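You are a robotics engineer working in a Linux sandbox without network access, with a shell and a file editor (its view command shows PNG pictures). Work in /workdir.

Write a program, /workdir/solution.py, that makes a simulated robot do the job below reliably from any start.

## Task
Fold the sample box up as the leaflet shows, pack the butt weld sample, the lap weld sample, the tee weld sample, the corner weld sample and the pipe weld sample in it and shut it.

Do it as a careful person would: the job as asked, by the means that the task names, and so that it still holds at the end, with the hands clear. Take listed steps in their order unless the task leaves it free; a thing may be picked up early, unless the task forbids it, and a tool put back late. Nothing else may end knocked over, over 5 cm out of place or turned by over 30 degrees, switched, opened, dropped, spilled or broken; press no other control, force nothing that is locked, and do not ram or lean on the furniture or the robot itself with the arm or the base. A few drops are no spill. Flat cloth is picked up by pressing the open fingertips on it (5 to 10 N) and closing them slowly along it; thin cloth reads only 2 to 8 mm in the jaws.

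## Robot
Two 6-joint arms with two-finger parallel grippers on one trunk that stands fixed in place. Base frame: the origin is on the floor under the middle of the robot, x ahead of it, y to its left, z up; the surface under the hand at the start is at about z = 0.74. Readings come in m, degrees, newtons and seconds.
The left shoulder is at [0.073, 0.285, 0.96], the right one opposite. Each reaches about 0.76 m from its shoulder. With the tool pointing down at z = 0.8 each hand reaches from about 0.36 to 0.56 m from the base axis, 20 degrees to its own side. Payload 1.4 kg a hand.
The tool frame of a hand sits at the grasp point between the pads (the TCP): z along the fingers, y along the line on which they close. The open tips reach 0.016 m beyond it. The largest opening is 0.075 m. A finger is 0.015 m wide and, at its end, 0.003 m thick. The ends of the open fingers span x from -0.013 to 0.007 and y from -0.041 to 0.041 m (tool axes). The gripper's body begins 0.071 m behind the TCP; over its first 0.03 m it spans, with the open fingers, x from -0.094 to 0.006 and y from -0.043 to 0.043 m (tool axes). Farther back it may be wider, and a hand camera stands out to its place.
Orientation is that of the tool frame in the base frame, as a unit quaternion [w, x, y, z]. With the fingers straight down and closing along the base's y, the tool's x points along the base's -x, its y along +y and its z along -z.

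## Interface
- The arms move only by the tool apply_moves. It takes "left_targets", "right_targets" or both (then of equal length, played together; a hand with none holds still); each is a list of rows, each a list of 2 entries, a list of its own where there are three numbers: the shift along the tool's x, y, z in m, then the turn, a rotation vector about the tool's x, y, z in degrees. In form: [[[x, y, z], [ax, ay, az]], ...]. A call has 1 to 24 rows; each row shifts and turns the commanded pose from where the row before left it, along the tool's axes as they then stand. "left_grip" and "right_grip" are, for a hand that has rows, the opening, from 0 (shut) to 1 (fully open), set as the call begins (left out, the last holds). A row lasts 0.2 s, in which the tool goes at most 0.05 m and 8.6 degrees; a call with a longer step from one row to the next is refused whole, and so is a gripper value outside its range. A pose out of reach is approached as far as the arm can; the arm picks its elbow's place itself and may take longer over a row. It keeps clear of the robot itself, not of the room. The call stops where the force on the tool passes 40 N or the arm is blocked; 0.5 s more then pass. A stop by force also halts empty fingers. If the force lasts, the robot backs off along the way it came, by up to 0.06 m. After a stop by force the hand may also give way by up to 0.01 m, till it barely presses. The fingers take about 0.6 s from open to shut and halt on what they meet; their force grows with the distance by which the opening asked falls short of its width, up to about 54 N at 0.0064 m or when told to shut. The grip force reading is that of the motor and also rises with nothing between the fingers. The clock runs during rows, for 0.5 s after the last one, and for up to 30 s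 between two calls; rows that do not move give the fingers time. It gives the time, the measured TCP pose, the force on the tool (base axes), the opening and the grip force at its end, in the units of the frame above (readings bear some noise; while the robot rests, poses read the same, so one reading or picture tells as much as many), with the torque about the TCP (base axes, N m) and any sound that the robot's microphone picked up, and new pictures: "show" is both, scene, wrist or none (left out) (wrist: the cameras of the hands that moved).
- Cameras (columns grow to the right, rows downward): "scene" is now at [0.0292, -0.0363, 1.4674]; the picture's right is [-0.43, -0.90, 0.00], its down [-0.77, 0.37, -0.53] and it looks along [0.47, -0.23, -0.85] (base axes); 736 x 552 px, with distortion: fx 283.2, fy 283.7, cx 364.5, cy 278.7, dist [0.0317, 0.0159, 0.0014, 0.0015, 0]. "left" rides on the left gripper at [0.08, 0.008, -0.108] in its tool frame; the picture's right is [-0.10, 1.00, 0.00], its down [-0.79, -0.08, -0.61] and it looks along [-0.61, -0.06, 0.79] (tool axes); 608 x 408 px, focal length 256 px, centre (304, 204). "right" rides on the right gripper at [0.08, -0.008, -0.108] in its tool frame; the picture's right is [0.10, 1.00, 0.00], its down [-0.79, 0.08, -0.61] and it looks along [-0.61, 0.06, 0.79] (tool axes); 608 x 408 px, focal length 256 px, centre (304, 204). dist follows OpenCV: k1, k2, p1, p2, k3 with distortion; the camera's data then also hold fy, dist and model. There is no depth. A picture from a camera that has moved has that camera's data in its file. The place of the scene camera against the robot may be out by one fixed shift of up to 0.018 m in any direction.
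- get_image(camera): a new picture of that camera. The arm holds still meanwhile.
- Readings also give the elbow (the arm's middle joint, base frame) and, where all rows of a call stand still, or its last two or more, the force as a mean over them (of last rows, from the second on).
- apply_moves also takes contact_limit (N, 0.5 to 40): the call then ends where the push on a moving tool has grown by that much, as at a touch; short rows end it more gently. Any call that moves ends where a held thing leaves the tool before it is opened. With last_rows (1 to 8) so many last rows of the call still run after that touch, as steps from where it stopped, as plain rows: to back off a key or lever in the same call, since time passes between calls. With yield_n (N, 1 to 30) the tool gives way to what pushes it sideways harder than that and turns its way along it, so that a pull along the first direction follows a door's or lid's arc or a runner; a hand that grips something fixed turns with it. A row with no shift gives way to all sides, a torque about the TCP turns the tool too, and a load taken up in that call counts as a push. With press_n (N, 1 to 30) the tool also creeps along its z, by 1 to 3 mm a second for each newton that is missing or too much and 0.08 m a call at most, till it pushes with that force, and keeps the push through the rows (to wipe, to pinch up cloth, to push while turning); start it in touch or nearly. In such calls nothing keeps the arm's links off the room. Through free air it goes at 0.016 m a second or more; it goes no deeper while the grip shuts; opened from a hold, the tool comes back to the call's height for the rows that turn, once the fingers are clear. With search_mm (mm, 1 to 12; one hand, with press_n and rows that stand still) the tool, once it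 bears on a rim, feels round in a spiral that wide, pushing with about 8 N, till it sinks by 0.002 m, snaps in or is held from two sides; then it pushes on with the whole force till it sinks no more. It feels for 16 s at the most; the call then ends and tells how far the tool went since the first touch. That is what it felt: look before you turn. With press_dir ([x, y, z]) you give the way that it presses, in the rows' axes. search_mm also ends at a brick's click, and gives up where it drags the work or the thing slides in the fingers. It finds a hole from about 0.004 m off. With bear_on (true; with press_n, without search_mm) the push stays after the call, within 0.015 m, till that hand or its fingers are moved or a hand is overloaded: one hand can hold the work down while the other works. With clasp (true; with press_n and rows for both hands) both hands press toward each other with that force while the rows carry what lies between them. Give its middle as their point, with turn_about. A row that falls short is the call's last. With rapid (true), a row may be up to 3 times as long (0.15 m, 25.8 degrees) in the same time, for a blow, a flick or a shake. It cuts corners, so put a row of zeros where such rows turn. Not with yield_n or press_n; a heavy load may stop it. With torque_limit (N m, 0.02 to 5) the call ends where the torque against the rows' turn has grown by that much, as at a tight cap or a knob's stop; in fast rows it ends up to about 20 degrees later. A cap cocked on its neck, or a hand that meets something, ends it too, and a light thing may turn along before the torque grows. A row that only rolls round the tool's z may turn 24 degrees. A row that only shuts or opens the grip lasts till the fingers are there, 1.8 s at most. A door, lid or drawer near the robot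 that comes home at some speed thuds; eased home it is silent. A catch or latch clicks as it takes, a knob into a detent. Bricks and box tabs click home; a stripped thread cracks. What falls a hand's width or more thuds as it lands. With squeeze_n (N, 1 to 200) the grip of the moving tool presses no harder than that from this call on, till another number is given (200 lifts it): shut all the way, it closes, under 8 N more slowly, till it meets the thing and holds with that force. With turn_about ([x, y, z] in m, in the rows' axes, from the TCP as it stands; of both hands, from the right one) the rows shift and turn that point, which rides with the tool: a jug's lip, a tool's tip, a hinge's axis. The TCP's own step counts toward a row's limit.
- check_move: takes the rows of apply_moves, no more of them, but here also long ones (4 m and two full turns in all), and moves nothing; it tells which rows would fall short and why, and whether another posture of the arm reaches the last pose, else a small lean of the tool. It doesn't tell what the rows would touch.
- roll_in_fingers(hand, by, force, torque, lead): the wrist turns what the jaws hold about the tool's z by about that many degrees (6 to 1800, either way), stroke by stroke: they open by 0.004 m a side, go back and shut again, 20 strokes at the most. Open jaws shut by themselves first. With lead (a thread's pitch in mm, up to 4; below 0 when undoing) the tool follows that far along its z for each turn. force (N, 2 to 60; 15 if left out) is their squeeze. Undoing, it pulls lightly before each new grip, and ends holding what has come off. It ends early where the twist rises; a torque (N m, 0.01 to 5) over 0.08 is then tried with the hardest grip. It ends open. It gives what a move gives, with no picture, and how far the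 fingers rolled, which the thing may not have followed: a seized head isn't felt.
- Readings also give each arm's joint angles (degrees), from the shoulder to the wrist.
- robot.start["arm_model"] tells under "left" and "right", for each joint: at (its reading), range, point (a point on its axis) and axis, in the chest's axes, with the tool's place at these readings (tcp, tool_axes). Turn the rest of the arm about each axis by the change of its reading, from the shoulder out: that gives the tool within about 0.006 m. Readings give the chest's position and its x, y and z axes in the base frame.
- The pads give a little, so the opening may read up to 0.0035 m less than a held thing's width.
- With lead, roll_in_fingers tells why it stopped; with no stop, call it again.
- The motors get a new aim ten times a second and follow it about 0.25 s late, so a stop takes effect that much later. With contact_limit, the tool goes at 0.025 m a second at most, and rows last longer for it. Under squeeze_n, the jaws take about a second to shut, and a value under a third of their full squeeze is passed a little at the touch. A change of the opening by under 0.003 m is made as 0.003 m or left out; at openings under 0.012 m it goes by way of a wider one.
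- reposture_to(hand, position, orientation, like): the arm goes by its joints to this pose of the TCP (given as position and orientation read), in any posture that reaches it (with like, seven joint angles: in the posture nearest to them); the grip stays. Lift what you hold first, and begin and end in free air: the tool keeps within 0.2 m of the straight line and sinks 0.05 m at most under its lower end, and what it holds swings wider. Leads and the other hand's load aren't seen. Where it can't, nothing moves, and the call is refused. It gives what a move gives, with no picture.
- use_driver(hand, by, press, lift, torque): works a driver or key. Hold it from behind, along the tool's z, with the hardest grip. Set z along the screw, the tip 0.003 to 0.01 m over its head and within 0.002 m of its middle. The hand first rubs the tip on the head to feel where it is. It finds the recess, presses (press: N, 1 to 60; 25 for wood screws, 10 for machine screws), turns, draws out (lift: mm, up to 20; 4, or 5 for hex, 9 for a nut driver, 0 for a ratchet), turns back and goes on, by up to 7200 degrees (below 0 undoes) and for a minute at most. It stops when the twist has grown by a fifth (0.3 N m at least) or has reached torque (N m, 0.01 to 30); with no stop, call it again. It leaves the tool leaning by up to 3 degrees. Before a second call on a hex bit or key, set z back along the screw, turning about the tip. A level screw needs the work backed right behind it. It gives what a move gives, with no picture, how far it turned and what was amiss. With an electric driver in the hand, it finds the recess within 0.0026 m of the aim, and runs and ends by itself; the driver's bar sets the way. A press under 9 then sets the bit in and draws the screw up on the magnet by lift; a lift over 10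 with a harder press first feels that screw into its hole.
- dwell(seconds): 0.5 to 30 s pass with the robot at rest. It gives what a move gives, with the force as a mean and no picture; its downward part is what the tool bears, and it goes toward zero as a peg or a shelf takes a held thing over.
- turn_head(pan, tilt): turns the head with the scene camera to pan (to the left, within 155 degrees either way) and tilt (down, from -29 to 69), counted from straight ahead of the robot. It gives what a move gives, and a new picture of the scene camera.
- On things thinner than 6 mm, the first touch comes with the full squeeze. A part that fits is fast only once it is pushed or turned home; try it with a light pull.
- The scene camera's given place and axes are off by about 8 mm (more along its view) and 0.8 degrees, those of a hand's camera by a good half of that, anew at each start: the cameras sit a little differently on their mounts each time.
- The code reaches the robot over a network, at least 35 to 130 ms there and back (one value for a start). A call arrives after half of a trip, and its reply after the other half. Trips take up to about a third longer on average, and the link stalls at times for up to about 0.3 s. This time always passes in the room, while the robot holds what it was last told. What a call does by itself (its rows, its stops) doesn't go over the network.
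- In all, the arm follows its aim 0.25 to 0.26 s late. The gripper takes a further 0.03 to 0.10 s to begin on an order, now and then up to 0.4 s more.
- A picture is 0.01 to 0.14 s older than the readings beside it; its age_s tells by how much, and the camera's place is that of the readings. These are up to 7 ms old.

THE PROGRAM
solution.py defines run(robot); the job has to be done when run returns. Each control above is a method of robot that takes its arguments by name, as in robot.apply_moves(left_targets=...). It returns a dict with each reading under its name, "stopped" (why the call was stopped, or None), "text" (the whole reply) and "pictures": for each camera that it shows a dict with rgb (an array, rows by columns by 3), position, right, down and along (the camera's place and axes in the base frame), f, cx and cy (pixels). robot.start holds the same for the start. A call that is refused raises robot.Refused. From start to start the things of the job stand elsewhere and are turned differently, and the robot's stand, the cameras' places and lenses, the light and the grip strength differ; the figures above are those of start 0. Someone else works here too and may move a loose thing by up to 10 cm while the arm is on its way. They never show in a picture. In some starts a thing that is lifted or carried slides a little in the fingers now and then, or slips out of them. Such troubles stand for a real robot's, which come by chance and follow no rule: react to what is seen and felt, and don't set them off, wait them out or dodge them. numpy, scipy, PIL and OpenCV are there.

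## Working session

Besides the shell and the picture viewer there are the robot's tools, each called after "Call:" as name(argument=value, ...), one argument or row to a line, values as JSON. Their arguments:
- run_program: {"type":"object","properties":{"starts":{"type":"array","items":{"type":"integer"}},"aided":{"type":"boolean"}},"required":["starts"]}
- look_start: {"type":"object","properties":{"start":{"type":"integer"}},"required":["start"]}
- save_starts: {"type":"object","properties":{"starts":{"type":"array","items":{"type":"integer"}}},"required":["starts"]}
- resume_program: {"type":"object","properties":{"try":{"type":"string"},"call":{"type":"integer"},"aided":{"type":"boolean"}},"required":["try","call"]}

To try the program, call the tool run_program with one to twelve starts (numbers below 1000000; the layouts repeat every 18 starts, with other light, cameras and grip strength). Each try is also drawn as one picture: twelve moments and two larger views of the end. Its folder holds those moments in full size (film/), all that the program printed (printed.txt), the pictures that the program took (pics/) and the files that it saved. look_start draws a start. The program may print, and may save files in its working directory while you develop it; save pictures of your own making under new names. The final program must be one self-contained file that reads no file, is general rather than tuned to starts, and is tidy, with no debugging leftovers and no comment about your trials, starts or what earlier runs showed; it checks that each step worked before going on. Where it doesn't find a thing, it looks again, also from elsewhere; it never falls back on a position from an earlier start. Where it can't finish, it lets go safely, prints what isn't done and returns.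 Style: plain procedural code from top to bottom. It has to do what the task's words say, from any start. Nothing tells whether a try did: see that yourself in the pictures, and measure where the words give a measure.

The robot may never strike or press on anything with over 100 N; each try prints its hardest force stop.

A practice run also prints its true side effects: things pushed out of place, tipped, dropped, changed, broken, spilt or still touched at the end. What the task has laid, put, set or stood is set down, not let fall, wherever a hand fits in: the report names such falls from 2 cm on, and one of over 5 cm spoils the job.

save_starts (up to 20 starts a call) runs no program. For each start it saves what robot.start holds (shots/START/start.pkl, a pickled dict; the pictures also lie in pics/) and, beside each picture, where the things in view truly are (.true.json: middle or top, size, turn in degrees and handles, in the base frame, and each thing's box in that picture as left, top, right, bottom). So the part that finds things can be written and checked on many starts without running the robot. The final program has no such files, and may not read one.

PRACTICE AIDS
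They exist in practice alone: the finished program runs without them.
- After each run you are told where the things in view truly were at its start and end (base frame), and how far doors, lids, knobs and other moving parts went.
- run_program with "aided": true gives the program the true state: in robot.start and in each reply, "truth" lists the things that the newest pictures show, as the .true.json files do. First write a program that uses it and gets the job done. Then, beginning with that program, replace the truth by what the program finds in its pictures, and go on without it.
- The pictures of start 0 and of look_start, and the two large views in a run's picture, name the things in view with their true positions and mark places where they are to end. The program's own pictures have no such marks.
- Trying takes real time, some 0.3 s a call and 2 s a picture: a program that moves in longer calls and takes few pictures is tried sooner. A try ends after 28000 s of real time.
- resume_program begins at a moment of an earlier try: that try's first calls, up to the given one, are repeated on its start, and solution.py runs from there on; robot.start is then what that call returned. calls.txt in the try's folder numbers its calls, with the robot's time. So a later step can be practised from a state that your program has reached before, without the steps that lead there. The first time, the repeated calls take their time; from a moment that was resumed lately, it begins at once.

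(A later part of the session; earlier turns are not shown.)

Call:
run_program(
  starts=[0,1,2,4,6,8,14,15,10,13,27,35],
  aided=true,
)

```text
start 0: the program ran to its end; ended at 1757 s after 688 calls; force stops 0; side effects: none; picture: runs/062_start0/film.png
truly, at the start (base frame, m): sample box middle [0.34, -0.038, 0.741], turned 155.0 degrees; butt weld sample middle [0.723, -0.484, 0.748], turned -42.0 degrees; sample box inside top [0.34, -0.04, 0.743], turned 155.0 degrees; lap weld sample middle [0.331, -0.57, 0.748], turned -30.0 degrees; tee weld sample middle [0.303, -0.447, 0.752], turned -143.0 degrees; corner weld sample middle [0.612, -0.419, 0.752], turned 144.0 degrees; pipe weld sample middle [0.527, -0.523, 0.762], turned -166.0 degrees; sample box right side middle [0.234, 0.012, 0.741], turned to -0.0 degrees (shut 90.0, open 0.0); sample box right back ear middle [0.191, -0.078, 0.741], turned to 0.0 degrees (shut 90.0, open 0.0); sample box back wall middle [0.297, -0.129, 0.741], turned to -0.0 degrees (shut 90.0, open 0.0); sample box right front ear middle [0.276, 0.102, 0.741], turned to -0.0 degrees (shut 90.0, open 0.0); sample box front wall middle [0.383, 0.053, 0.741], turned to -0.0 degrees (shut 90.0, open 0.0); sample box wall top middle [0.396, 0.08, 0.741], turned to -0.0 degrees (shut 90.0, open 0.0); sample box inner wall middle [0.409, 0.106, 0.741], turned to -0.0 degrees (shut 90.0, open 0.0); sample box left side middle [0.447, -0.089, 0.741], turned to -0.0 degrees (shut 90.0, open 0.0); sample box right lid wing middle [0.158, -0.173, 0.741], turned to 0.0 degrees (shut 90.0, open 0.0)
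truly, at the end (base frame, m): sample box middle [0.345, 0.141, 0.741], turned 180.0 degrees; butt weld sample middle [0.341, 0.171, 0.751], turned 9.0 degrees; sample box inside top [0.345, 0.14, 0.743], turned 180.0 degrees; lap weld sample middle [0.293, 0.107, 0.751], turned 179.0 degrees; corner weld sample middle [0.277, 0.174, 0.755], turned -90.0 degrees; pipe weld sample middle [0.391, 0.167, 0.755], turned -56.0 degrees; sample box wall top middle [0.345, 0.212, 0.795], turned to 80.1 degrees (shut 90.0, open 0.0); sample box front wall middle [0.346, 0.216, 0.768], turned to 89.6 degrees (shut 90.0, open 0.0); sample box inner wall middle [0.345, 0.209, 0.77], turned to 99.0 degrees (shut 90.0, open 0.0); sample box lid flap middle [0.345, 0.096, 0.918], turned to 65.1 degrees (shut 90.0, open 0.0); stop pin middle [0.5, 0.34, 0.774], turned -90.0 degrees; stop pin middle [0.5, 0.396, 0.774], turned -90.0 degrees; sample box right side middle [0.253, 0.141, 0.768], turned to 89.1 degrees (shut 90.0, open 0.0); stop pin middle [0.5, 0.284, 0.774], turned -90.0 degrees; sample box right lid wing middle [0.257, 0.074, 0.847], turned to 87.5 degrees (shut 90.0, open 0.0); sample box left side middle [0.437, 0.141, 0.768], turned to 89.1 degrees (shut 90.0, open 0.0)
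truly, parts that move: sample box right side turns from 90 (shut) to 0 (open) degrees: -0 at the start, -0 to 140.2 on the way, 89.1 at the end; sample box right back ear turns from 90 (shut) to 0 (open) degrees: 0 at the start, -11.4 to 145.2 on the way, 86.6 at the end; sample box back wall turns from 90 (shut) to 0 (open) degrees: -0 at the start, -2.3 to 90.5 on the way, 51.7 at the end; sample box right front ear turns from 90 (shut) to 0 (open) degrees: -0 at the start, -11.4 to 145.1 on the way, 89.9 at the end; sample box front wall turns from 90 (shut) to 0 (open) degrees: -0 at the start, -0 to 90.5 on the way, 89.6 at the end; sample box wall top turns from 90 (shut) to 0 (open) degrees: -0 at the start, -0.1 to 97.7 on the way, 80.1 at the end; sample box inner wall turns from 90 (shut) to 0 (open) degrees: -0 at the start, -0 to 113.2 on the way, 99 at the end; sample box left side turns from 90 (shut) to 0 (open) degrees: -0 at the start, -0 to 145.4 on the way, 89.1 at the end
Not done: shutting the box (5 samples are in).

start 1: the program ran to its end; ended at 1120 s after 445 calls; force stops 0; side effects: none; picture: runs/062_start1/film.png
truly, at the start (base frame, m): sample box middle [0.29, 0.193, 0.741], turned 170.0 degrees; butt weld sample middle [0.601, -0.318, 0.754], turned -21.0 degrees; sample box inside top [0.29, 0.191, 0.743], turned 170.0 degrees; lap weld sample middle [0.341, -0.248, 0.748], turned 13.0 degrees; tee weld sample middle [0.567, -0.23, 0.762], turned 55.0 degrees; corner weld sample middle [0.27, -0.306, 0.752], turned 3.0 degrees; pipe weld sample middle [0.478, -0.154, 0.752], turned 86.0 degrees; sample box lid middle [0.256, 0.0, 0.741], turned to -0.0 degrees (shut 90.0, open 0.0); sample box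 back wall middle [0.273, 0.094, 0.741], turned to -0.0 degrees (shut 90.0, open 0.0); sample box left lid wing middle [0.361, -0.022, 0.741], turned to 0.0 degrees (shut 90.0, open 0.0); sample box left back ear middle [0.389, 0.074, 0.741], turned to 0.0 degrees (shut 90.0, open 0.0); sample box lid flap middle [0.24, -0.09, 0.741], turned to 0.0 degrees (shut 90.0, open 0.0); sample box left side middle [0.407, 0.172, 0.741], turned to -0.0 degrees (shut 90.0, open 0.0); sample box right side middle [0.174, 0.214, 0.741], turned to -0.0 degrees (shut 90.0, open 0.0); locking pin middle [0.488, 0.225, 0.769], turned 0.0 degrees; sample box front wall middle [0.308, 0.292, 0.741], turned to -0.0 degrees (shut 90.0, open 0.0)
truly, at the end (base frame, m): sample box middle [0.351, 0.138, 0.741], turned 177.0 degrees; butt weld sample middle [0.305, 0.106, 0.751], turned 85.0 degrees; sample box inside top [0.351, 0.137, 0.743], turned 177.0 degrees; tee weld sample middle [0.298, 0.175, 0.755], turned 83.0 degrees; corner weld sample middle [0.35, 0.168, 0.755], turned 177.0 degrees; pipe weld sample middle [0.404, 0.166, 0.755], turned 153.0 degrees; sample box wall top middle [0.355, 0.209, 0.795], turned to 82.8 degrees (shut 90.0, open 0.0); sample box front wall middle [0.356, 0.213, 0.768], turned to 89.5 degrees (shut 90.0, open 0.0); sample box inner wall middle [0.355, 0.206, 0.769], turned to 96.4 degrees (shut 90.0, open 0.0); sample box lid flap middle [0.348, 0.087, 0.928], turned to 41.2 degrees (shut 90.0, open 0.0); sample box right side middle [0.259, 0.144, 0.768], turned to 89.0 degrees (shut 90.0, open 0.0); locking pin middle [0.488, 0.225, 0.769], turned 0.0 degrees; sample box right lid wing middle [0.259, 0.075, 0.847], turned to 86.3 degrees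 (shut 90.0, open 0.0); sample box left side middle [0.443, 0.133, 0.768], turned to 89.0 degrees (shut 90.0, open 0.0); sample box lid middle [0.346, 0.05, 0.849], turned to 54.4 degrees (shut 90.0, open 0.0); clamp nut middle [0.52, 0.532, 0.762], turned -90.0 degrees
truly, parts that move: sample box lid turns from 90 (shut) to 0 (open) degrees: -0 at the start, -1.2 to 90.7 on the way, 54.4 at the end; sample box back wall turns from 90 (shut) to 0 (open) degrees: -0 at the start, -1.6 to 90.5 on the way, 51.4 at the end; sample box left lid wing turns from 90 (shut) to 0 (open) degrees: 0 at the start, 0 to 149.5 on the way, 86.8 at the end; sample box left back ear turns from 90 (shut) to 0 (open) degrees: 0 at the start, -19.8 to 138.5 on the way, 88.5 at the end; sample box lid flap turns from 90 (shut) to 0 (open) degrees: 0 at the start, -14.5 to 104.6 on the way, 41.2 at the end; sample box left side turns from 90 (shut) to 0 (open) degrees: -0 at the start, -0 to 145 on the way, 89 at the end; sample box right side turns from 90 (shut) to 0 (open) degrees: -0 at the start, -0 to 140.8 on the way, 89 at the end; sample box front wall turns from 90 (shut) to 0 (open) degrees: -0 at the start, -0.1 to 90.6 on the way, 89.5 at the end
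Not done: shutting the box (5 samples are in).

start 2: the program ran to its end; ended at 2784 s after 966 calls; force stops 3, the hardest at 40 N; side effects: none; picture: runs/062_start2/film.png
truly, at the start (base frame, m): sample box middle [0.318, 0.052, 0.741], turned 169.0 degrees; butt weld sample middle [0.434, -0.423, 0.754], turned 55.0 degrees; sample box inside top [0.318, 0.05, 0.743], turned 169.0 degrees; lap weld sample middle [0.659, -0.429, 0.753], turned 142.0 degrees; tee weld sample middle [0.752, -0.475, 0.752], turned 72.0 degrees; corner weld sample middle [0.44, -0.549, 0.759], turned -133.0 degrees; pipe weld sample middle [0.389, -0.354, 0.752], turned -157.0 degrees; sample box back wall middle [0.3, -0.047, 0.741], turned to -0.0 degrees (shut 90.0, open 0.0); sample box right back ear middle [0.184, -0.024, 0.741], turned to 0.0 degrees (shut 90.0, open 0.0); sample box lid middle [0.282, -0.141, 0.741], turned to -0.0 degrees (shut 90.0, open 0.0); sample box right side middle [0.202, 0.074, 0.741], turned to -0.0 degrees (shut 90.0, open 0.0); sample box right lid wing middle [0.176, -0.124, 0.741], turned to 0.0 degrees (shut 90.0, open 0.0); sample box left back ear middle [0.416, -0.069, 0.741], turned to 0.0 degrees (shut 90.0, open 0.0); sample box left side middle [0.434, 0.03, 0.741], turned to -0.0 degrees (shut 90.0, open 0.0); sample box left lid wing middle [0.386, -0.164, 0.741], turned to 0.0 degrees (shut 90.0, open 0.0); sample box lid flap middle [0.265, -0.23, 0.741], turned to 0.0 degrees (shut 90.0, open 0.0)
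truly, at the end (base frame, m): sample box middle [0.342, 0.132, 0.741], turned 178.0 degrees; sample box inside top [0.342, 0.13, 0.743], turned 178.0 degrees; tee weld sample middle [0.755, -0.476, 0.752], turned 72.0 degrees; sample box wall top middle [0.344, 0.203, 0.795], turned to 80.3 degrees (shut 90.0, open 0.0); sample box lid flap middle [0.344, 0.194, 0.782], turned to 90.2 degrees (shut 90.0, open 0.0); sample box front wall middle [0.344, 0.206, 0.768], turned to 89.5 degrees (shut 90.0, open 0.0); sample box inner wall middle [0.344, 0.199, 0.77], turned to 98.8 degrees (shut 90.0, open 0.0); stop pin middle [0.5, 0.384, 0.774], turned -90.0 degrees; sample box right lid wing middle [0.254, 0.131, 0.779], turned to 87.8 degrees (shut 90.0, open 0.0); sample box lid middle [0.341, 0.124, 0.799], turned to 88.8 degrees (shut 90.0, open 0.0); sample box right side middle [0.25, 0.135, 0.768], turned to 88.9 degrees (shut 90.0, open 0.0); stop pin middle [0.5, 0.44, 0.774], turned -90.0 degrees; stop pin middle [0.5, 0.496, 0.774], turned -90.0 degrees; sample box left lid wing middle [0.429, 0.126, 0.779], turned to 87.8 degrees (shut 90.0, open 0.0); sample box left side middle [0.434, 0.129, 0.768], turned to 88.9 degrees (shut 90.0, open 0.0); heel pin middle [0.56, 0.44, 0.765], turned -90.0 degrees
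truly, parts that move: sample box back wall turns from 90 (shut) to 0 (open) degrees: -0 at the start, -1.5 to 90.5 on the way, 87.3 at the end; sample box right back ear turns from 90 (shut) to 0 (open) degrees: 0 at the start, -9.5 to 145.5 on the way, 89.4 at the end; sample box lid turns from 90 (shut) to 0 (open) degrees: -0 at the start, -1.6 to 89 on the way, 88.8 at the end; sample box right side turns from 90 (shut) to 0 (open) degrees: -0 at the start, -0 to 140.7 on the way, 88.9 at the end; sample box right lid wing turns from 90 (shut) to 0 (open) degrees: 0 at the start, 0 to 149.1 on the way, 87.8 at the end; sample box left back ear turns from 90 (shut) to 0 (open) degrees: 0 at the start, -20.6 to 139.6 on the way, 89.4 at the end; sample box left side turns from 90 (shut) to 0 (open) degrees: -0 at the start, -0 to 145.3 on the way, 88.9 at the end; sample box left lid wing turns from 90 (shut) to 0 (open) degrees: 0 at the start, 0 to 150.1 on the way, 87.8 at the end
Not done: packing the samples (4 samples are in).

start 4: the program ran to its end; ended at 1081 s after 405 calls; force stops 1, the hardest at 40 N; side effects: none; picture: runs/062_start4/film.png
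truly, at the start (base frame, m): sample box middle [0.278, 0.084, 0.741], turned 165.0 degrees; butt weld sample middle [0.446, -0.242, 0.748], turned -166.0 degrees; sample box inside top [0.277, 0.083, 0.743], turned 165.0 degrees; lap weld sample middle [0.616, -0.313, 0.748], turned 130.0 degrees; tee weld sample middle [0.289, -0.426, 0.752], turned 11.0 degrees; corner weld sample middle [0.341, -0.352, 0.752], turned 139.0 degrees; pipe weld sample middle [0.6, -0.49, 0.757], turned -57.0 degrees; sample box back wall middle [0.252, -0.013, 0.741], turned to -0.0 degrees (shut 90.0, open 0.0); sample box left back ear middle [0.366, -0.042, 0.741], turned to 0.0 degrees (shut 90.0, open 0.0); sample box lid middle [0.228, -0.105, 0.741], turned to -0.0 degrees (shut 90.0, open 0.0); sample box left side middle [0.392, 0.054, 0.741], turned to -0.0 degrees (shut 90.0, open 0.0); sample box right back ear middle [0.138, 0.018, 0.741], turned to 0.0 degrees (shut 90.0, open 0.0); sample box left lid wing middle [0.331, -0.136, 0.741], turned to 0.0 degrees (shut 90.0, open 0.0); sample box right side middle [0.163, 0.114, 0.741], turned to -0.0 degrees (shut 90.0, open 0.0); sample box front wall middle [0.303, 0.182, 0.741], turned to -0.0 degrees (shut 90.0, open 0.0); sample box lid flap middle [0.205, -0.193, 0.741], turned to 0.0 degrees (shut 90.0, open 0.0)
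truly, at the end (base frame, m): sample box middle [0.342, 0.131, 0.741], turned 177.0 degrees; sample box inside top [0.342, 0.129, 0.743], turned 177.0 degrees; lap weld sample middle [0.289, 0.159, 0.751], turned 177.0 degrees; sample box wall top middle [0.345, 0.202, 0.795], turned to 80.0 degrees (shut 90.0, open 0.0); sample box front wall middle [0.345, 0.205, 0.768], turned to 89.6 degrees (shut 90.0, open 0.0); stop pin middle [0.45, 0.434, 0.774], turned -87.0 degrees; sample box inner wall middle [0.345, 0.198, 0.77], turned to 99.1 degrees (shut 90.0, open 0.0); sample box lid flap middle [0.345, 0.194, 0.766], turned to 84.8 degrees (shut 90.0, open 0.0); stop pin middle [0.45, 0.49, 0.774], turned -90.0 degrees; sample box right side middle [0.25, 0.135, 0.768], turned to 89.8 degrees (shut 90.0, open 0.0); sample box lid middle [0.341, 0.124, 0.791], turned to 95.0 degrees (shut 90.0, open 0.0); sample box right lid wing middle [0.254, 0.13, 0.771], turned to 88.1 degrees (shut 90.0, open 0.0); clamp nut middle [0.52, 0.432, 0.762], turned -90.0 degrees; heel pin middle [0.51, 0.49, 0.765], turned -90.0 degrees; sample box left lid wing middle [0.429, 0.122, 0.771], turned to 88.1 degrees (shut 90.0, open 0.0); sample box left side middle [0.433, 0.127, 0.768], turned to 89.8 degrees (shut 90.0, open 0.0)
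truly, parts that move: sample box back wall turns from 90 (shut) to 0 (open) degrees: -0 at the start, -2 to 90.5 on the way, 87.7 at the end; sample box left back ear turns from 90 (shut) to 0 (open) degrees: 0 at the start, -19.1 to 139.3 on the way, 89.5 at the end; sample box lid turns from 90 (shut) to 0 (open) degrees: -0 at the start, -1.5 to 95 on the way, 95 at the end; sample box left side turns from 90 (shut) to 0 (open) degrees: -0 at the start, -0 to 144.7 on the way, 89.8 at the end; sample box right back ear turns from 90 (shut) to 0 (open) degrees: 0 at the start, -9.6 to 145.8 on the way, 89.5 at the end; sample box left lid wing turns from 90 (shut) to 0 (open) degrees: 0 at the start, 0 to 147 on the way, 88.1 at the end; sample box right side turns from 90 (shut) to 0 (open) degrees: -0 at the start, -0 to 140.7 on the way, 89.8 at the end; sample box front wall turns from 90 (shut) to 0 (open) degrees: -0 at the start, -0.2 to 90.6 on the way, 89.6 at the end
The box is folded, packed and shut.

start 6: the program ran to its end; ended at 944 s after 384 calls; force stops 0; side effects: none; picture: runs/062_start6/film.png
truly, at the start (base frame, m): sample box middle [0.333, 0.149, 0.741], turned 160.0 degrees; butt weld sample middle [0.408, -0.192, 0.754], turned 49.0 degrees; sample box inside top [0.332, 0.148, 0.743], turned 160.0 degrees; lap weld sample middle [0.408, -0.362, 0.758], turned -121.0 degrees; tee weld sample middle [0.516, -0.228, 0.762], turned 60.0 degrees; corner weld sample middle [0.63, -0.178, 0.752], turned 131.0 degrees; pipe weld sample middle [0.658, -0.327, 0.752], turned -47.0 degrees; sample box back wall middle [0.298, 0.055, 0.741], turned to -0.0 degrees (shut 90.0, open 0.0); sample box lid middle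 [0.265, -0.034, 0.741], turned to 0.0 degrees (shut 90.0, open 0.0); sample box right back ear middle [0.188, 0.097, 0.741], turned to 0.0 degrees (shut 90.0, open 0.0); sample box right lid wing middle [0.163, 0.0, 0.741], turned to 0.0 degrees (shut 90.0, open 0.0); sample box left back ear middle [0.409, 0.014, 0.741], turned to 0.0 degrees (shut 90.0, open 0.0); sample box left lid wing middle [0.364, -0.075, 0.741], turned to 0.0 degrees (shut 90.0, open 0.0); sample box lid flap middle [0.233, -0.12, 0.741], turned to 0.0 degrees (shut 90.0, open 0.0); sample box right side middle [0.222, 0.191, 0.741], turned to -0.0 degrees (shut 90.0, open 0.0); sample box left side middle [0.444, 0.108, 0.741], turned to -0.0 degrees (shut 90.0, open 0.0)
truly, at the end (base frame, m): sample box middle [0.337, 0.124, 0.741], turned 178.0 degrees; sample box inside top [0.337, 0.123, 0.743], turned 178.0 degrees; tee weld sample middle [0.286, 0.154, 0.755], turned 88.0 degrees; corner weld sample middle [0.281, 0.1, 0.755], turned -92.0 degrees; pipe weld sample middle [0.335, 0.126, 0.755], turned 79.0 degrees; sample box wall top middle [0.34, 0.195, 0.795], turned to 80.0 degrees (shut 90.0, open 0.0); sample box front wall middle [0.34, 0.199, 0.768], turned to 89.6 degrees (shut 90.0, open 0.0); sample box inner wall middle [0.34, 0.191, 0.77], turned to 99.1 degrees (shut 90.0, open 0.0); sample box lid flap middle [0.339, 0.187, 0.766], turned to 84.8 degrees (shut 90.0, open 0.0); sample box right side middle [0.245, 0.128, 0.768], turned to 89.8 degrees (shut 90.0, open 0.0); sample box lid middle [0.337, 0.117, 0.791], turned to 95.0 degrees (shut 90.0, open 0.0); sample box right lid wing middle [0.249, 0.123, 0.771], turned to 88.1 degrees (shut 90.0, open 0.0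); locking pin middle [0.488, 0.225, 0.769], turned 0.0 degrees; sample box left lid wing middle [0.424, 0.116, 0.771], turned to 88.1 degrees (shut 90.0, open 0.0); sample box left side middle [0.428, 0.121, 0.768], turned to 89.8 degrees (shut 90.0, open 0.0); sample box right back ear middle [0.272, 0.056, 0.768], turned to 89.5 degrees (shut 90.0, open 0.0)
truly, parts that move: sample box back wall turns from 90 (shut) to 0 (open) degrees: -0 at the start, -1.5 to 90.5 on the way, 87.8 at the end; sample box lid turns from 90 (shut) to 0 (open) degrees: 0 at the start, -2.1 to 95 on the way, 95 at the end; sample box right back ear turns from 90 (shut) to 0 (open) degrees: 0 at the start, -12.8 to 145.6 on the way, 89.5 at the end; sample box right lid wing turns from 90 (shut) to 0 (open) degrees: 0 at the start, 0 to 149.4 on the way, 88.1 at the end; sample box left back ear turns from 90 (shut) to 0 (open) degrees: 0 at the start, -22.9 to 141.5 on the way, 89.5 at the end; sample box left lid wing turns from 90 (shut) to 0 (open) degrees: 0 at the start, 0 to 150.2 on the way, 88.1 at the end; sample box lid flap turns from 90 (shut) to 0 (open) degrees: 0 at the start, -20.1 to 104.9 on the way, 84.8 at the end; sample box right side turns from 90 (shut) to 0 (open) degrees: -0 at the start, -0 to 140.8 on the way, 89.8 at the end
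The box is folded, packed and shut.

start 8: the program ran to its end; ended at 1121 s after 442 calls; force stops 2, the hardest at 40 N; side effects: none; picture: runs/062_start8/film.png
truly, at the start (base frame, m): sample box middle [0.301, 0.113, 0.741], turned -152.0 degrees; butt weld sample middle [0.45, -0.379, 0.758], turned -58.0 degrees; sample box inside top [0.302, 0.111, 0.743], turned -152.0 degrees; lap weld sample middle [0.655, -0.415, 0.748], turned -59.0 degrees; tee weld sample middle [0.448, -0.254, 0.752], turned 132.0 degrees; corner weld sample middle [0.642, -0.244, 0.752], turned 157.0 degrees; pipe weld sample middle [0.539, -0.442, 0.762], turned -16.0 degrees; sample box back wall middle [0.348, 0.024, 0.742], turned to 0.4 degrees (shut 90.0, open 0.0); sample box right back ear middle [0.244, -0.031, 0.742], turned to 0.0 degrees (shut 90.0, open 0.0); sample box right side middle [0.197, 0.057, 0.741], turned to 0.0 degrees (shut 90.0, open 0.0); sample box lid middle [0.393, -0.06, 0.743], turned to 0.3 degrees (shut 90.0, open 0.0); sample box right lid wing middle [0.3, -0.114, 0.743], turned to -0.0 degrees (shut 90.0, open 0.0); sample box front wall middle [0.253, 0.202, 0.742], turned to 0.0 degrees (shut 90.0, open 0.0); sample box lid flap middle [0.436, -0.14, 0.744], turned to -0.0 degrees (shut 90.0, open 0.0); sample box left back ear middle [0.452, 0.08, 0.741], turned to -0.0 degrees (shut 90.0, open 0.0); sample box left side middle [0.405, 0.169, 0.741], turned to -0.0 degrees (shut 90.0, open 0.0)
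truly, at the end (base frame, m): sample box middle [0.355, 0.212, 0.741], turned 179.0 degrees; butt weld sample middle [0.408, 0.172, 0.751], turned 0.0 degrees; sample box inside top [0.355, 0.21, 0.743], turned 179.0 degrees; lap weld sample middle [0.354, 0.208, 0.751], turned -1.0 degrees; tee weld sample middle [0.302, 0.175, 0.755], turned -90.0 degrees; corner weld sample middle [0.292, 0.231, 0.755], turned -92.0 degrees; pipe weld sample middle [0.401, 0.234, 0.755], turned 96.0 degrees; sample box wall top middle [0.356, 0.283, 0.795], turned to 78.2 degrees (shut 90.0, open 0.0); sample box front wall middle [0.357, 0.286, 0.768], turned to 89.6 degrees (shut 90.0, open 0.0); sample box inner wall middle [0.356, 0.279, 0.77], turned to 100.9 degrees (shut 90.0, open 0.0); sample box right side middle [0.263, 0.213, 0.768], turned to 88.6 degrees (shut 90.0, open 0.0); stop pin middle [0.45, 0.434, 0.774], turned -88.0 degrees; stop pin middle [0.45, 0.49, 0.774], turned -90.0 degrees; sample box right back ear middle [0.291, 0.139, 0.769], turned to 84.7 degrees (shut 90.0, open 0.0); sample box left side middle [0.447, 0.21, 0.768], turned to 88.5 degrees (shut 90.0, open 0.0); clamp nut middle [0.52, 0.432, 0.762], turned -90.0 degrees
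truly, parts that move: sample box back wall turns from 90 (shut) to 0 (open) degrees: 0.4 at the start, -1.5 to 36.7 on the way, 17.5 at the end; sample box right back ear turns from 90 (shut) to 0 (open) degrees: 0 at the start, -13.5 to 146.4 on the way, 84.7 at the end; sample box right side turns from 90 (shut) to 0 (open) degrees: 0 at the start, 0 to 140.8 on the way, 88.6 at the end; sample box lid turns from 90 (shut) to 0 (open) degrees: 0.3 at the start, -2.1 to 96.5 on the way, 48.8 at the end; sample box right lid wing turns from 90 (shut) to 0 (open) degrees: -0 at the start, -0 to 149 on the way, 84 at the end; sample box front wall turns from 90 (shut) to 0 (open) degrees: 0 at the start, -0.1 to 90.5 on the way, 89.6 at the end; sample box lid flap turns from 90 (shut) to 0 (open) degrees: -0 at the start, -23.8 to 102.9 on the way, 57.8 at the end; sample box left back ear turns from 90 (shut) to 0 (open) degrees: -0 at the start, -24.7 to 132.1 on the way, 76.8 at the end
Not done: shutting the box (5 samples are in).

start 14: the program ran to its end; ended at 1098 s after 433 calls; force stops 1, the hardest at 40 N; side effects: none; picture: runs/062_start14/film.png
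truly, at the start (base frame, m): sample box middle [0.357, 0.145, 0.742], turned -165.0 degrees; butt weld sample middle [0.286, -0.29, 0.748], turned 49.0 degrees; sample box inside top [0.358, 0.143, 0.744], turned -165.0 degrees; lap weld sample middle [0.286, -0.194, 0.748], turned -138.0 degrees; tee weld sample middle [0.674, -0.291, 0.752], turned 92.0 degrees; corner weld sample middle [0.356, -0.192, 0.754], turned -119.0 degrees; pipe weld sample middle [0.534, -0.294, 0.762], turned -123.0 degrees; sample box lid flap middle [0.431, -0.133, 0.742], turned to -0.1 degrees (shut 90.0, open 0.0); sample box right back ear middle [0.269, 0.018, 0.742], turned to -0.0 degrees (shut 90.0, open 0.0); sample box right side middle [0.243, 0.115, 0.742], turned to 0.1 degrees (shut 90.0, open 0.0); sample box right lid wing middle [0.305, -0.075, 0.742], turned to 0.1 degrees (shut 90.0, open 0.0); sample box back wall middle [0.383, 0.048, 0.743], turned to -0.0 degrees (shut 90.0, open 0.0); sample box lid middle [0.407, -0.045, 0.743], turned to -0.4 degrees (shut 90.0, open 0.0); sample box right front ear middle [0.217, 0.211, 0.742], turned to 0.1 degrees (shut 90.0, open 0.0); sample box front wall middle [0.331, 0.242, 0.742], turned to 0.0 degrees (shut 90.0, open 0.0); sample box wall top middle [0.324, 0.271, 0.742], turned to -0.0 degrees (shut 90.0, open 0.0)
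truly, at the end (base frame, m): sample box middle [0.336, 0.129, 0.741], turned 176.0 degrees; sample box inside top [0.335, 0.127, 0.743], turned 176.0 degrees; tee weld sample middle [0.33, 0.101, 0.755], turned 177.0 degrees; sample box wall top middle [0.341, 0.199, 0.795], turned to 80.6 degrees (shut 90.0, open 0.0); sample box front wall middle [0.341, 0.203, 0.768], turned to 89.6 degrees (shut 90.0, open 0.0); sample box inner wall middle [0.34, 0.196, 0.769], turned to 98.7 degrees (shut 90.0, open 0.0); sample box lid flap middle [0.34, 0.191, 0.767], turned to 85.2 degrees (shut 90.0, open 0.0); sample box right side middle [0.244, 0.135, 0.768], turned to 89.6 degrees (shut 90.0, open 0.0); sample box right lid wing middle [0.248, 0.13, 0.772], turned to 88.0 degrees (shut 90.0, open 0.0); sample box lid middle [0.335, 0.122, 0.792], turned to 94.3 degrees (shut 90.0, open 0.0); locking pin middle [0.488, 0.225, 0.769], turned 0.0 degrees; sample box left lid wing middle [0.423, 0.118, 0.772], turned to 88.0 degrees (shut 90.0, open 0.0); sample box left side middle [0.427, 0.122, 0.768], turned to 89.6 degrees (shut 90.0, open 0.0); sample box right back ear middle [0.268, 0.063, 0.768], turned to 89.7 degrees (shut 90.0, open 0.0); clamp nut middle [0.52, 0.532, 0.762], turned -90.0 degrees; sample box back wall middle [0.33, 0.054, 0.768], turned to 87.7 degrees (shut 90.0, open 0.0)
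truly, parts that move: sample box lid flap turns from 90 (shut) to 0 (open) degrees: -0.1 at the start, -18.9 to 104 on the way, 85.2 at the end; sample box right back ear turns from 90 (shut) to 0 (open) degrees: -0 at the start, -8.4 to 146 on the way, 89.7 at the end; sample box right side turns from 90 (shut) to 0 (open) degrees: 0.1 at the start, 0.1 to 140.2 on the way, 89.6 at the end; sample box right lid wing turns from 90 (shut) to 0 (open) degrees: 0.1 at the start, 0.1 to 147.7 on the way, 88 at the end; sample box back wall turns from 90 (shut) to 0 (open) degrees: -0 at the start, -1.5 to 90.5 on the way, 87.7 at the end; sample box lid turns from 90 (shut) to 0 (open) degrees: -0.4 at the start, -2.5 to 94.3 on the way, 94.3 at the end; sample box right front ear turns from 90 (shut) to 0 (open) degrees: 0.1 at the start, -8.2 to 144.7 on the way, 89.6 at the end; sample box front wall turns from 90 (shut) to 0 (open) degrees: 0 at the start, -0.1 to 90.5 on the way, 89.6 at the end
The box is folded, packed and shut.

start 15: the program ran to its end; ended at 1226 s after 499 calls; force stops 1, the hardest at 40 N; side effects: none; picture: runs/062_start15/film.png
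truly, at the start (base frame, m): sample box middle [0.307, 0.11, 0.741], turned -176.0 degrees; butt weld sample middle [0.314, -0.397, 0.748], turned -82.0 degrees; sample box inside top [0.307, 0.108, 0.743], turned -176.0 degrees; lap weld sample middle [0.495, -0.371, 0.758], turned 118.0 degrees; tee weld sample middle [0.6, -0.189, 0.752], turned 176.0 degrees; corner weld sample middle [0.478, -0.177, 0.752], turned 84.0 degrees; pipe weld sample middle [0.363, -0.231, 0.752], turned 157.0 degrees; sample box back wall middle [0.314, 0.01, 0.741], turned to -0.0 degrees (shut 90.0, open 0.0); sample box right back ear middle [0.197, 0.002, 0.741], turned to 0.0 degrees (shut 90.0, open 0.0); sample box right side middle [0.189, 0.102, 0.741], turned to -0.0 degrees (shut 90.0, open 0.0); sample box lid middle [0.321, -0.086, 0.741], turned to 0.0 degrees (shut 90.0, open 0.0); sample box lid flap middle [0.327, -0.176, 0.741], turned to 0.0 degrees (shut 90.0, open 0.0); sample box right lid wing middle [0.214, -0.096, 0.741], turned to 0.0 degrees (shut 90.0, open 0.0); sample box left back ear middle [0.432, 0.019, 0.741], turned to 0.0 degrees (shut 90.0, open 0.0); sample box left side middle [0.425, 0.118, 0.741], turned to -0.0 degrees (shut 90.0, open 0.0); sample box left lid wing middle [0.428, -0.081, 0.741], turned to 0.0 degrees (shut 90.0, open 0.0)
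truly, at the end (base frame, m): sample box middle [0.324, 0.326, 0.741], turned 161.0 degrees; butt weld sample middle [0.314, -0.397, 0.748], turned -82.0 degrees; sample box inside top [0.324, 0.324, 0.743], turned 161.0 degrees; lap weld sample middle [0.492, -0.372, 0.758], turned 119.0 degrees; tee weld sample middle [0.361, 0.284, 0.755], turned -109.0 degrees; corner weld sample middle [0.296, 0.367, 0.755], turned 70.0 degrees; pipe weld sample middle [0.372, 0.338, 0.755], turned -148.0 degrees; sample box wall top middle [0.348, 0.393, 0.795], turned to 80.0 degrees (shut 90.0, open 0.0); sample box right side middle [0.238, 0.356, 0.768], turned to 89.4 degrees (shut 90.0, open 0.0); sample box inner wall middle [0.346, 0.389, 0.77], turned to 99.1 degrees (shut 90.0, open 0.0); sample box front wall middle [0.349, 0.396, 0.768], turned to 89.6 degrees (shut 90.0, open 0.0); sample box right back ear middle [0.241, 0.277, 0.768], turned to 83.3 degrees (shut 90.0, open 0.0); sample box back wall middle [0.292, 0.233, 0.753], turned to 25.1 degrees (shut 90.0, open 0.0); sample box left side middle [0.411, 0.296, 0.768], turned to 88.6 degrees (shut 90.0, open 0.0); sample box left back ear middle [0.359, 0.234, 0.769], turned to 81.3 degrees (shut 90.0, open 0.0); sample box right lid wing middle [0.181, 0.186, 0.812], turned to 83.8 degrees (shut 90.0, open 0.0)
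truly, parts that move: sample box back wall turns from 90 (shut) to 0 (open) degrees: -0 at the start, -1.5 to 65.6 on the way, 25.1 at the end; sample box right back ear turns from 90 (shut) to 0 (open) degrees: 0 at the start, -9.9 to 144.9 on the way, 83.3 at the end; sample box right side turns from 90 (shut) to 0 (open) degrees: -0 at the start, -0 to 140.9 on the way, 89.4 at the end; sample box lid turns from 90 (shut) to 0 (open) degrees: 0 at the start, -2.6 to 3.3 on the way, -0.5 at the end; sample box lid flap turns from 90 (shut) to 0 (open) degrees: 0 at the start, -19.9 to 104.3 on the way, 58.9 at the end; sample box right lid wing turns from 90 (shut) to 0 (open) degrees: 0 at the start, 0 to 144.5 on the way, 83.8 at the end; sample box left back ear turns from 90 (shut) to 0 (open) degrees: 0 at the start, -22.3 to 138.9 on the way, 81.3 at the end; sample box left side turns from 90 (shut) to 0 (open) degrees: -0 at the start, -0 to 145.9 on the way, 88.6 at the end
Not done: packing the samples, shutting the box (3 samples are in).

start 10: the program ran to its end; ended at 1078 s after 422 calls; force stops 0; side effects: none; picture: runs/062_start10/film.png
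truly, at the start (base frame, m): sample box middle [0.32, -0.027, 0.741], turned 173.0 degrees; butt weld sample middle [0.618, -0.307, 0.748], turned -95.0 degrees; sample box inside top [0.32, -0.029, 0.743], turned 173.0 degrees; lap weld sample middle [0.495, -0.292, 0.748], turned 45.0 degrees; tee weld sample middle [0.462, -0.428, 0.762], turned 9.0 degrees; corner weld sample middle [0.564, -0.423, 0.762], turned 59.0 degrees; pipe weld sample middle [0.44, -0.493, 0.757], turned 63.0 degrees; sample box right side middle [0.203, -0.013, 0.741], turned to -0.0 degrees (shut 90.0, open 0.0); sample box lid flap middle [0.286, -0.313, 0.741], turned to 0.0 degrees (shut 90.0, open 0.0); sample box back wall middle [0.308, -0.128, 0.741], turned to -0.0 degrees (shut 90.0, open 0.0); sample box right back ear middle [0.191, -0.113, 0.741], turned to 0.0 degrees (shut 90.0, open 0.0); sample box front wall middle [0.332, 0.073, 0.741], turned to -0.0 degrees (shut 90.0, open 0.0); sample box right front ear middle [0.215, 0.086, 0.741], turned to -0.0 degrees (shut 90.0, open 0.0); sample box wall top middle [0.336, 0.102, 0.741], turned to -0.0 degrees (shut 90.0, open 0.0); sample box lid middle [0.297, -0.222, 0.741], turned to -0.0 degrees (shut 90.0, open 0.0); sample box left side middle [0.438, -0.042, 0.741], turned to -0.0 degrees (shut 90.0, open 0.0)
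truly, at the end (base frame, m): sample box middle [0.349, 0.164, 0.741], turned -179.0 degrees; butt weld sample middle [0.395, 0.191, 0.751], turned 1.0 degrees; sample box inside top [0.349, 0.162, 0.743], turned -179.0 degrees; lap weld sample middle [0.297, 0.13, 0.751], turned -180.0 degrees; tee weld sample middle [0.394, 0.132, 0.755], turned 91.0 degrees; corner weld sample middle [0.348, 0.161, 0.755], turned 91.0 degrees; pipe weld sample middle [0.294, 0.189, 0.755], turned -164.0 degrees; sample box wall top middle [0.348, 0.235, 0.795], turned to 80.5 degrees (shut 90.0, open 0.0); sample box front wall middle [0.348, 0.238, 0.768], turned to 89.5 degrees (shut 90.0, open 0.0); sample box inner wall middle [0.348, 0.231, 0.77], turned to 98.6 degrees (shut 90.0, open 0.0); sample box right side middle [0.257, 0.162, 0.768], turned to 89.0 degrees (shut 90.0, open 0.0); sample box lid flap middle [0.349, 0.092, 0.938], turned to -20.4 degrees (shut 90.0, open 0.0); stop pin middle [0.5, 0.384, 0.774], turned -90.0 degrees; sample box right lid wing middle [0.261, 0.094, 0.847], turned to 86.3 degrees (shut 90.0, open 0.0); stop pin middle [0.5, 0.44, 0.774], turned -90.0 degrees; sample box lid middle [0.35, 0.075, 0.849], turned to 54.8 degrees (shut 90.0, open 0.0)
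truly, parts that move: sample box right side turns from 90 (shut) to 0 (open) degrees: -0 at the start, -0 to 141 on the way, 89 at the end; sample box lid flap turns from 90 (shut) to 0 (open) degrees: 0 at the start, -64.6 to 104.9 on the way, -20.4 at the end; sample box back wall turns from 90 (shut) to 0 (open) degrees: -0 at the start, -1.6 to 90.5 on the way, 51 at the end; sample box right back ear turns from 90 (shut) to 0 (open) degrees: 0 at the start, -10.2 to 145.4 on the way, 86.5 at the end; sample box front wall turns from 90 (shut) to 0 (open) degrees: -0 at the start, -0.7 to 90.5 on the way, 89.5 at the end; sample box right front ear turns from 90 (shut) to 0 (open) degrees: -0 at the start, -10 to 144.8 on the way, 89.6 at the end; sample box wall top turns from 90 (shut) to 0 (open) degrees: -0 at the start, -0.1 to 98.5 on the way, 80.5 at the end; sample box lid turns from 90 (shut) to 0 (open) degrees: -0 at the start, -1.1 to 92 on the way, 54.8 at the end
Not done: shutting the box (5 samples are in).

start 13: the program ran to its end; ended at 1162 s after 463 calls; force stops 1, the hardest at 40 N; side effects: none; picture: runs/062_start13/film.png
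truly, at the start (base frame, m): sample box middle [0.356, 0.071, 0.742], turned -170.0 degrees; butt weld sample middle [0.47, -0.175, 0.751], turned 29.0 degrees; sample box inside top [0.356, 0.07, 0.743], turned -170.0 degrees; lap weld sample middle [0.323, -0.249, 0.75], turned -47.0 degrees; tee weld sample middle [0.386, -0.347, 0.758], turned 1.0 degrees; corner weld sample middle [0.508, -0.43, 0.762], turned 93.0 degrees; pipe weld sample middle [0.613, -0.311, 0.752], turned 141.0 degrees; sample box lid flap middle [0.405, -0.212, 0.741], turned to -0.0 degrees (shut 90.0, open 0.0); sample box right side middle [0.239, 0.051, 0.742], turned to 0.1 degrees (shut 90.0, open 0.0); sample box right back ear middle [0.257, -0.048, 0.742], turned to 0.0 degrees (shut 90.0, open 0.0); sample box back wall middle [0.373, -0.028, 0.742], turned to -0.2 degrees (shut 90.0, open 0.0); sample box right front ear middle [0.222, 0.149, 0.742], turned to 0.5 degrees (shut 90.0, open 0.0); sample box right lid wing middle [0.285, -0.144, 0.742], turned to 0.3 degrees (shut 90.0, open 0.0); sample box lid middle [0.389, -0.122, 0.741], turned to 0.2 degrees (shut 90.0, open 0.0); sample box front wall middle [0.338, 0.17, 0.742], turned to -0.0 degrees (shut 90.0, open 0.0); sample box wall top middle [0.333, 0.2, 0.742], turned to 0.0 degrees (shut 90.0, open 0.0)
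truly, at the end (base frame, m): sample box middle [0.342, 0.121, 0.741], turned -180.0 degrees; butt weld sample middle [0.391, 0.144, 0.751], turned 180.0 degrees; sample box inside top [0.342, 0.119, 0.743], turned -180.0 degrees; pipe weld sample middle [0.34, 0.119, 0.755], turned -74.0 degrees; sample box lid flap middle [0.341, 0.185, 0.865], turned to -1.3 degrees (shut 90.0, open 0.0); sample box wall top middle [0.341, 0.192, 0.795], turned to 80.4 degrees (shut 90.0, open 0.0); sample box right front ear middle [0.279, 0.192, 0.768], turned to 89.6 degrees (shut 90.0, open 0.0); sample box front wall middle [0.341, 0.195, 0.768], turned to 89.5 degrees (shut 90.0, open 0.0); sample box inner wall middle [0.341, 0.188, 0.77], turned to 98.7 degrees (shut 90.0, open 0.0); stop pin middle [0.45, 0.484, 0.774], turned -90.0 degrees; sample box right lid wing middle [0.254, 0.115, 0.808], turned to 87.5 degrees (shut 90.0, open 0.0); sample box lid middle [0.342, 0.104, 0.825], turned to 69.1 degrees (shut 90.0, open 0.0); sample box right side middle [0.25, 0.121, 0.768], turned to 89.3 degrees (shut 90.0, open 0.0); sample box left lid wing middle [0.43, 0.116, 0.808], turned to 87.5 degrees (shut 90.0, open 0.0); clamp nut middle [0.52, 0.482, 0.762], turned -90.0 degrees; locking pin middle [0.488, 0.175, 0.769], turned 0.0 degrees
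truly, parts that move: sample box lid flap turns from 90 (shut) to 0 (open) degrees: -0 at the start, -28.2 to 103.8 on the way, -1.3 at the end; sample box right side turns from 90 (shut) to 0 (open) degrees: 0.1 at the start, 0.1 to 140.2 on the way, 89.3 at the end; sample box right back ear turns from 90 (shut) to 0 (open) degrees: 0 at the start, -8.5 to 145.7 on the way, 89.2 at the end; sample box back wall turns from 90 (shut) to 0 (open) degrees: -0.2 at the start, -1.5 to 90.5 on the way, 84.7 at the end; sample box right front ear turns from 90 (shut) to 0 (open) degrees: 0.5 at the start, -8.3 to 144.9 on the way, 89.6 at the end; sample box right lid wing turns from 90 (shut) to 0 (open) degrees: 0.3 at the start, 0.3 to 147.2 on the way, 87.5 at the end; sample box lid turns from 90 (shut) to 0 (open) degrees: 0.2 at the start, -1.8 to 92.2 on the way, 69.1 at the end; sample box front wall turns from 90 (shut) to 0 (open) degrees: -0 at the start, -0.5 to 90.6 on the way, 89.5 at the end
Not done: shutting the box (5 samples are in).

start 27: the program ran to its end; ended at 1009 s after 392 calls; force stops 0; side effects: none; picture: runs/062_start27/film.png
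truly, at the start (base frame, m): sample box middle [0.332, 0.153, 0.741], turned 178.0 degrees; butt weld sample middle [0.486, -0.196, 0.754], turned 4.0 degrees; sample box inside top [0.331, 0.151, 0.743], turned 178.0 degrees; lap weld sample middle [0.457, -0.309, 0.758], turned 74.0 degrees; tee weld sample middle [0.312, -0.214, 0.752], turned -38.0 degrees; corner weld sample middle [0.583, -0.265, 0.762], turned -3.0 degrees; pipe weld sample middle [0.293, -0.288, 0.752], turned 67.0 degrees; sample box right back ear middle [0.209, 0.058, 0.741], turned to 0.0 degrees (shut 90.0, open 0.0); sample box back wall middle [0.327, 0.052, 0.741], turned to -0.0 degrees (shut 90.0, open 0.0); sample box lid flap middle [0.319, -0.134, 0.741], turned to 0.0 degrees (shut 90.0, open 0.0); sample box right lid wing middle [0.216, -0.042, 0.741], turned to 0.0 degrees (shut 90.0, open 0.0); sample box lid middle [0.323, -0.043, 0.741], turned to 0.0 degrees (shut 90.0, open 0.0); sample box right side middle [0.214, 0.158, 0.741], turned to -0.0 degrees (shut 90.0, open 0.0); sample box left back ear middle [0.445, 0.048, 0.741], turned to 0.0 degrees (shut 90.0, open 0.0); sample box left lid wing middle [0.43, -0.051, 0.741], turned to 0.0 degrees (shut 90.0, open 0.0); sample box left side middle [0.45, 0.147, 0.741], turned to -0.0 degrees (shut 90.0, open 0.0)
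truly, at the end (base frame, m): sample box middle [0.344, 0.13, 0.741], turned 178.0 degrees; butt weld sample middle [0.344, 0.133, 0.751], turned -3.0 degrees; sample box inside top [0.344, 0.128, 0.743], turned 178.0 degrees; corner weld sample middle [0.29, 0.161, 0.755], turned 89.0 degrees; sample box wall top middle [0.346, 0.201, 0.795], turned to 86.2 degrees (shut 90.0, open 0.0); sample box front wall middle [0.346, 0.204, 0.768], turned to 89.5 degrees (shut 90.0, open 0.0); sample box inner wall middle [0.346, 0.198, 0.769], turned to 94.0 degrees (shut 90.0, open 0.0); sample box lid flap middle [0.346, 0.193, 0.766], turned to 83.6 degrees (shut 90.0, open 0.0); sample box right side middle [0.252, 0.133, 0.768], turned to 89.8 degrees (shut 90.0, open 0.0); sample box right lid wing middle [0.256, 0.128, 0.771], turned to 88.1 degrees (shut 90.0, open 0.0); sample box lid middle [0.343, 0.123, 0.791], turned to 95.0 degrees (shut 90.0, open 0.0); locking pin middle [0.488, 0.225, 0.769], turned 0.0 degrees; sample box left lid wing middle [0.431, 0.122, 0.771], turned to 88.1 degrees (shut 90.0, open 0.0); sample box left side middle [0.435, 0.127, 0.768], turned to 89.8 degrees (shut 90.0, open 0.0); clamp nut middle [0.52, 0.532, 0.762], turned -90.0 degrees; sample box right back ear middle [0.279, 0.061, 0.768], turned to 89.5 degrees (shut 90.0, open 0.0)
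truly, parts that move: sample box right back ear turns from 90 (shut) to 0 (open) degrees: 0 at the start, -10.9 to 145.7 on the way, 89.5 at the end; sample box back wall turns from 90 (shut) to 0 (open) degrees: -0 at the start, -1.5 to 90.5 on the way, 87.7 at the end; sample box lid flap turns from 90 (shut) to 0 (open) degrees: 0 at the start, -16.3 to 105.2 on the way, 83.6 at the end; sample box right lid wing turns from 90 (shut) to 0 (open) degrees: 0 at the start, 0 to 149.8 on the way, 88.1 at the end; sample box lid turns from 90 (shut) to 0 (open) degrees: 0 at the start, -2 to 95 on the way, 95 at the end; sample box right side turns from 90 (shut) to 0 (open) degrees: -0 at the start, -0 to 139.9 on the way, 89.8 at the end; sample box left back ear turns from 90 (shut) to 0 (open) degrees: 0 at the start, -22.5 to 141.8 on the way, 89.5 at the end; sample box left lid wing turns from 90 (shut) to 0 (open) degrees: 0 at the start, 0 to 150.2 on the way, 88.1 at the end
The box is folded, packed and shut.

start 35: the program ran to its end; ended at 1605 s after 612 calls; force stops 3, the hardest at 48 N; side effects: none; picture: runs/062_start35/film.png
truly, at the start (base frame, m): sample box middle [0.338, 0.202, 0.741], turned 167.0 degrees; butt weld sample middle [0.454, -0.405, 0.756], turned 49.0 degrees; sample box inside top [0.338, 0.201, 0.743], turned 167.0 degrees; lap weld sample middle [0.462, -0.203, 0.756], turned -128.0 degrees; tee weld sample middle [0.732, -0.305, 0.752], turned -158.0 degrees; corner weld sample middle [0.332, -0.208, 0.752], turned 18.0 degrees; pipe weld sample middle [0.633, -0.204, 0.752], turned 93.0 degrees; sample box lid middle [0.295, 0.011, 0.741], turned to 0.0 degrees (shut 90.0, open 0.0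); sample box back wall middle [0.316, 0.104, 0.741], turned to -0.0 degrees (shut 90.0, open 0.0); sample box right lid wing middle [0.19, 0.031, 0.741], turned to 0.0 degrees (shut 90.0, open 0.0); sample box right back ear middle [0.201, 0.13, 0.741], turned to 0.0 degrees (shut 90.0, open 0.0); sample box lid flap middle [0.275, -0.078, 0.741], turned to 0.0 degrees (shut 90.0, open 0.0); sample box left lid wing middle [0.399, -0.016, 0.741], turned to 0.0 degrees (shut 90.0, open 0.0); sample box left back ear middle [0.431, 0.079, 0.741], turned to 0.0 degrees (shut 90.0, open 0.0); sample box right side middle [0.223, 0.228, 0.741], turned to -0.0 degrees (shut 90.0, open 0.0); sample box left side middle [0.453, 0.176, 0.741], turned to -0.0 degrees (shut 90.0, open 0.0)
truly, at the end (base frame, m): sample box middle [0.343, 0.127, 0.741], turned 178.0 degrees; butt weld sample middle [0.47, -0.434, 0.747], turned 90.0 degrees; sample box inside top [0.343, 0.125, 0.743], turned 178.0 degrees; tee weld sample middle [0.295, 0.105, 0.755], turned -94.0 degrees; pipe weld sample middle [0.393, 0.164, 0.755], turned 170.0 degrees; sample box wall top middle [0.346, 0.198, 0.795], turned to 81.5 degrees (shut 90.0, open 0.0); sample box front wall middle [0.347, 0.201, 0.768], turned to 89.6 degrees (shut 90.0, open 0.0); sample box inner wall middle [0.346, 0.194, 0.769], turned to 98.7 degrees (shut 90.0, open 0.0); sample box lid flap middle [0.346, 0.19, 0.766], turned to 83.4 degrees (shut 90.0, open 0.0); sample box right side middle [0.252, 0.131, 0.768], turned to 89.8 degrees (shut 90.0, open 0.0); sample box right lid wing middle [0.255, 0.126, 0.771], turned to 88.1 degrees (shut 90.0, open 0.0); sample box lid middle [0.343, 0.12, 0.791], turned to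 95.0 degrees (shut 90.0, open 0.0); locking pin middle [0.488, 0.225, 0.769], turned 0.0 degrees; sample box left lid wing middle [0.431, 0.118, 0.771], turned to 88.1 degrees (shut 90.0, open 0.0); sample box left side middle [0.435, 0.123, 0.768], turned to 89.8 degrees (shut 90.0, open 0.0); clamp nut middle [0.52, 0.532, 0.762], turned -90.0 degrees
truly, parts that move: sample box lid turns from 90 (shut) to 0 (open) degrees: 0 at the start, -2.6 to 95 on the way, 95 at the end; sample box back wall turns from 90 (shut) to 0 (open) degrees: -0 at the start, -1.8 to 90.5 on the way, 87.7 at the end; sample box right lid wing turns from 90 (shut) to 0 (open) degrees: 0 at the start, 0 to 147.7 on the way, 88.1 at the end; sample box right back ear turns from 90 (shut) to 0 (open) degrees: 0 at the start, -11.3 to 145.9 on the way, 89.5 at the end; sample box lid flap turns from 90 (shut) to 0 (open) degrees: 0 at the start, -21.7 to 103.7 on the way, 83.4 at the end; sample box left lid wing turns from 90 (shut) to 0 (open) degrees: 0 at the start, 0 to 149.4 on the way, 88.1 at the end; sample box left back ear turns from 90 (shut) to 0 (open) degrees: 0 at the start, -19.3 to 140.6 on the way, 89.5 at the end; sample box right side turns from 90 (shut) to 0 (open) degrees: -0 at the start, -0 to 140.1 on the way, 89.8 at the end
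Not done: packing the samples (4 samples are in).
```

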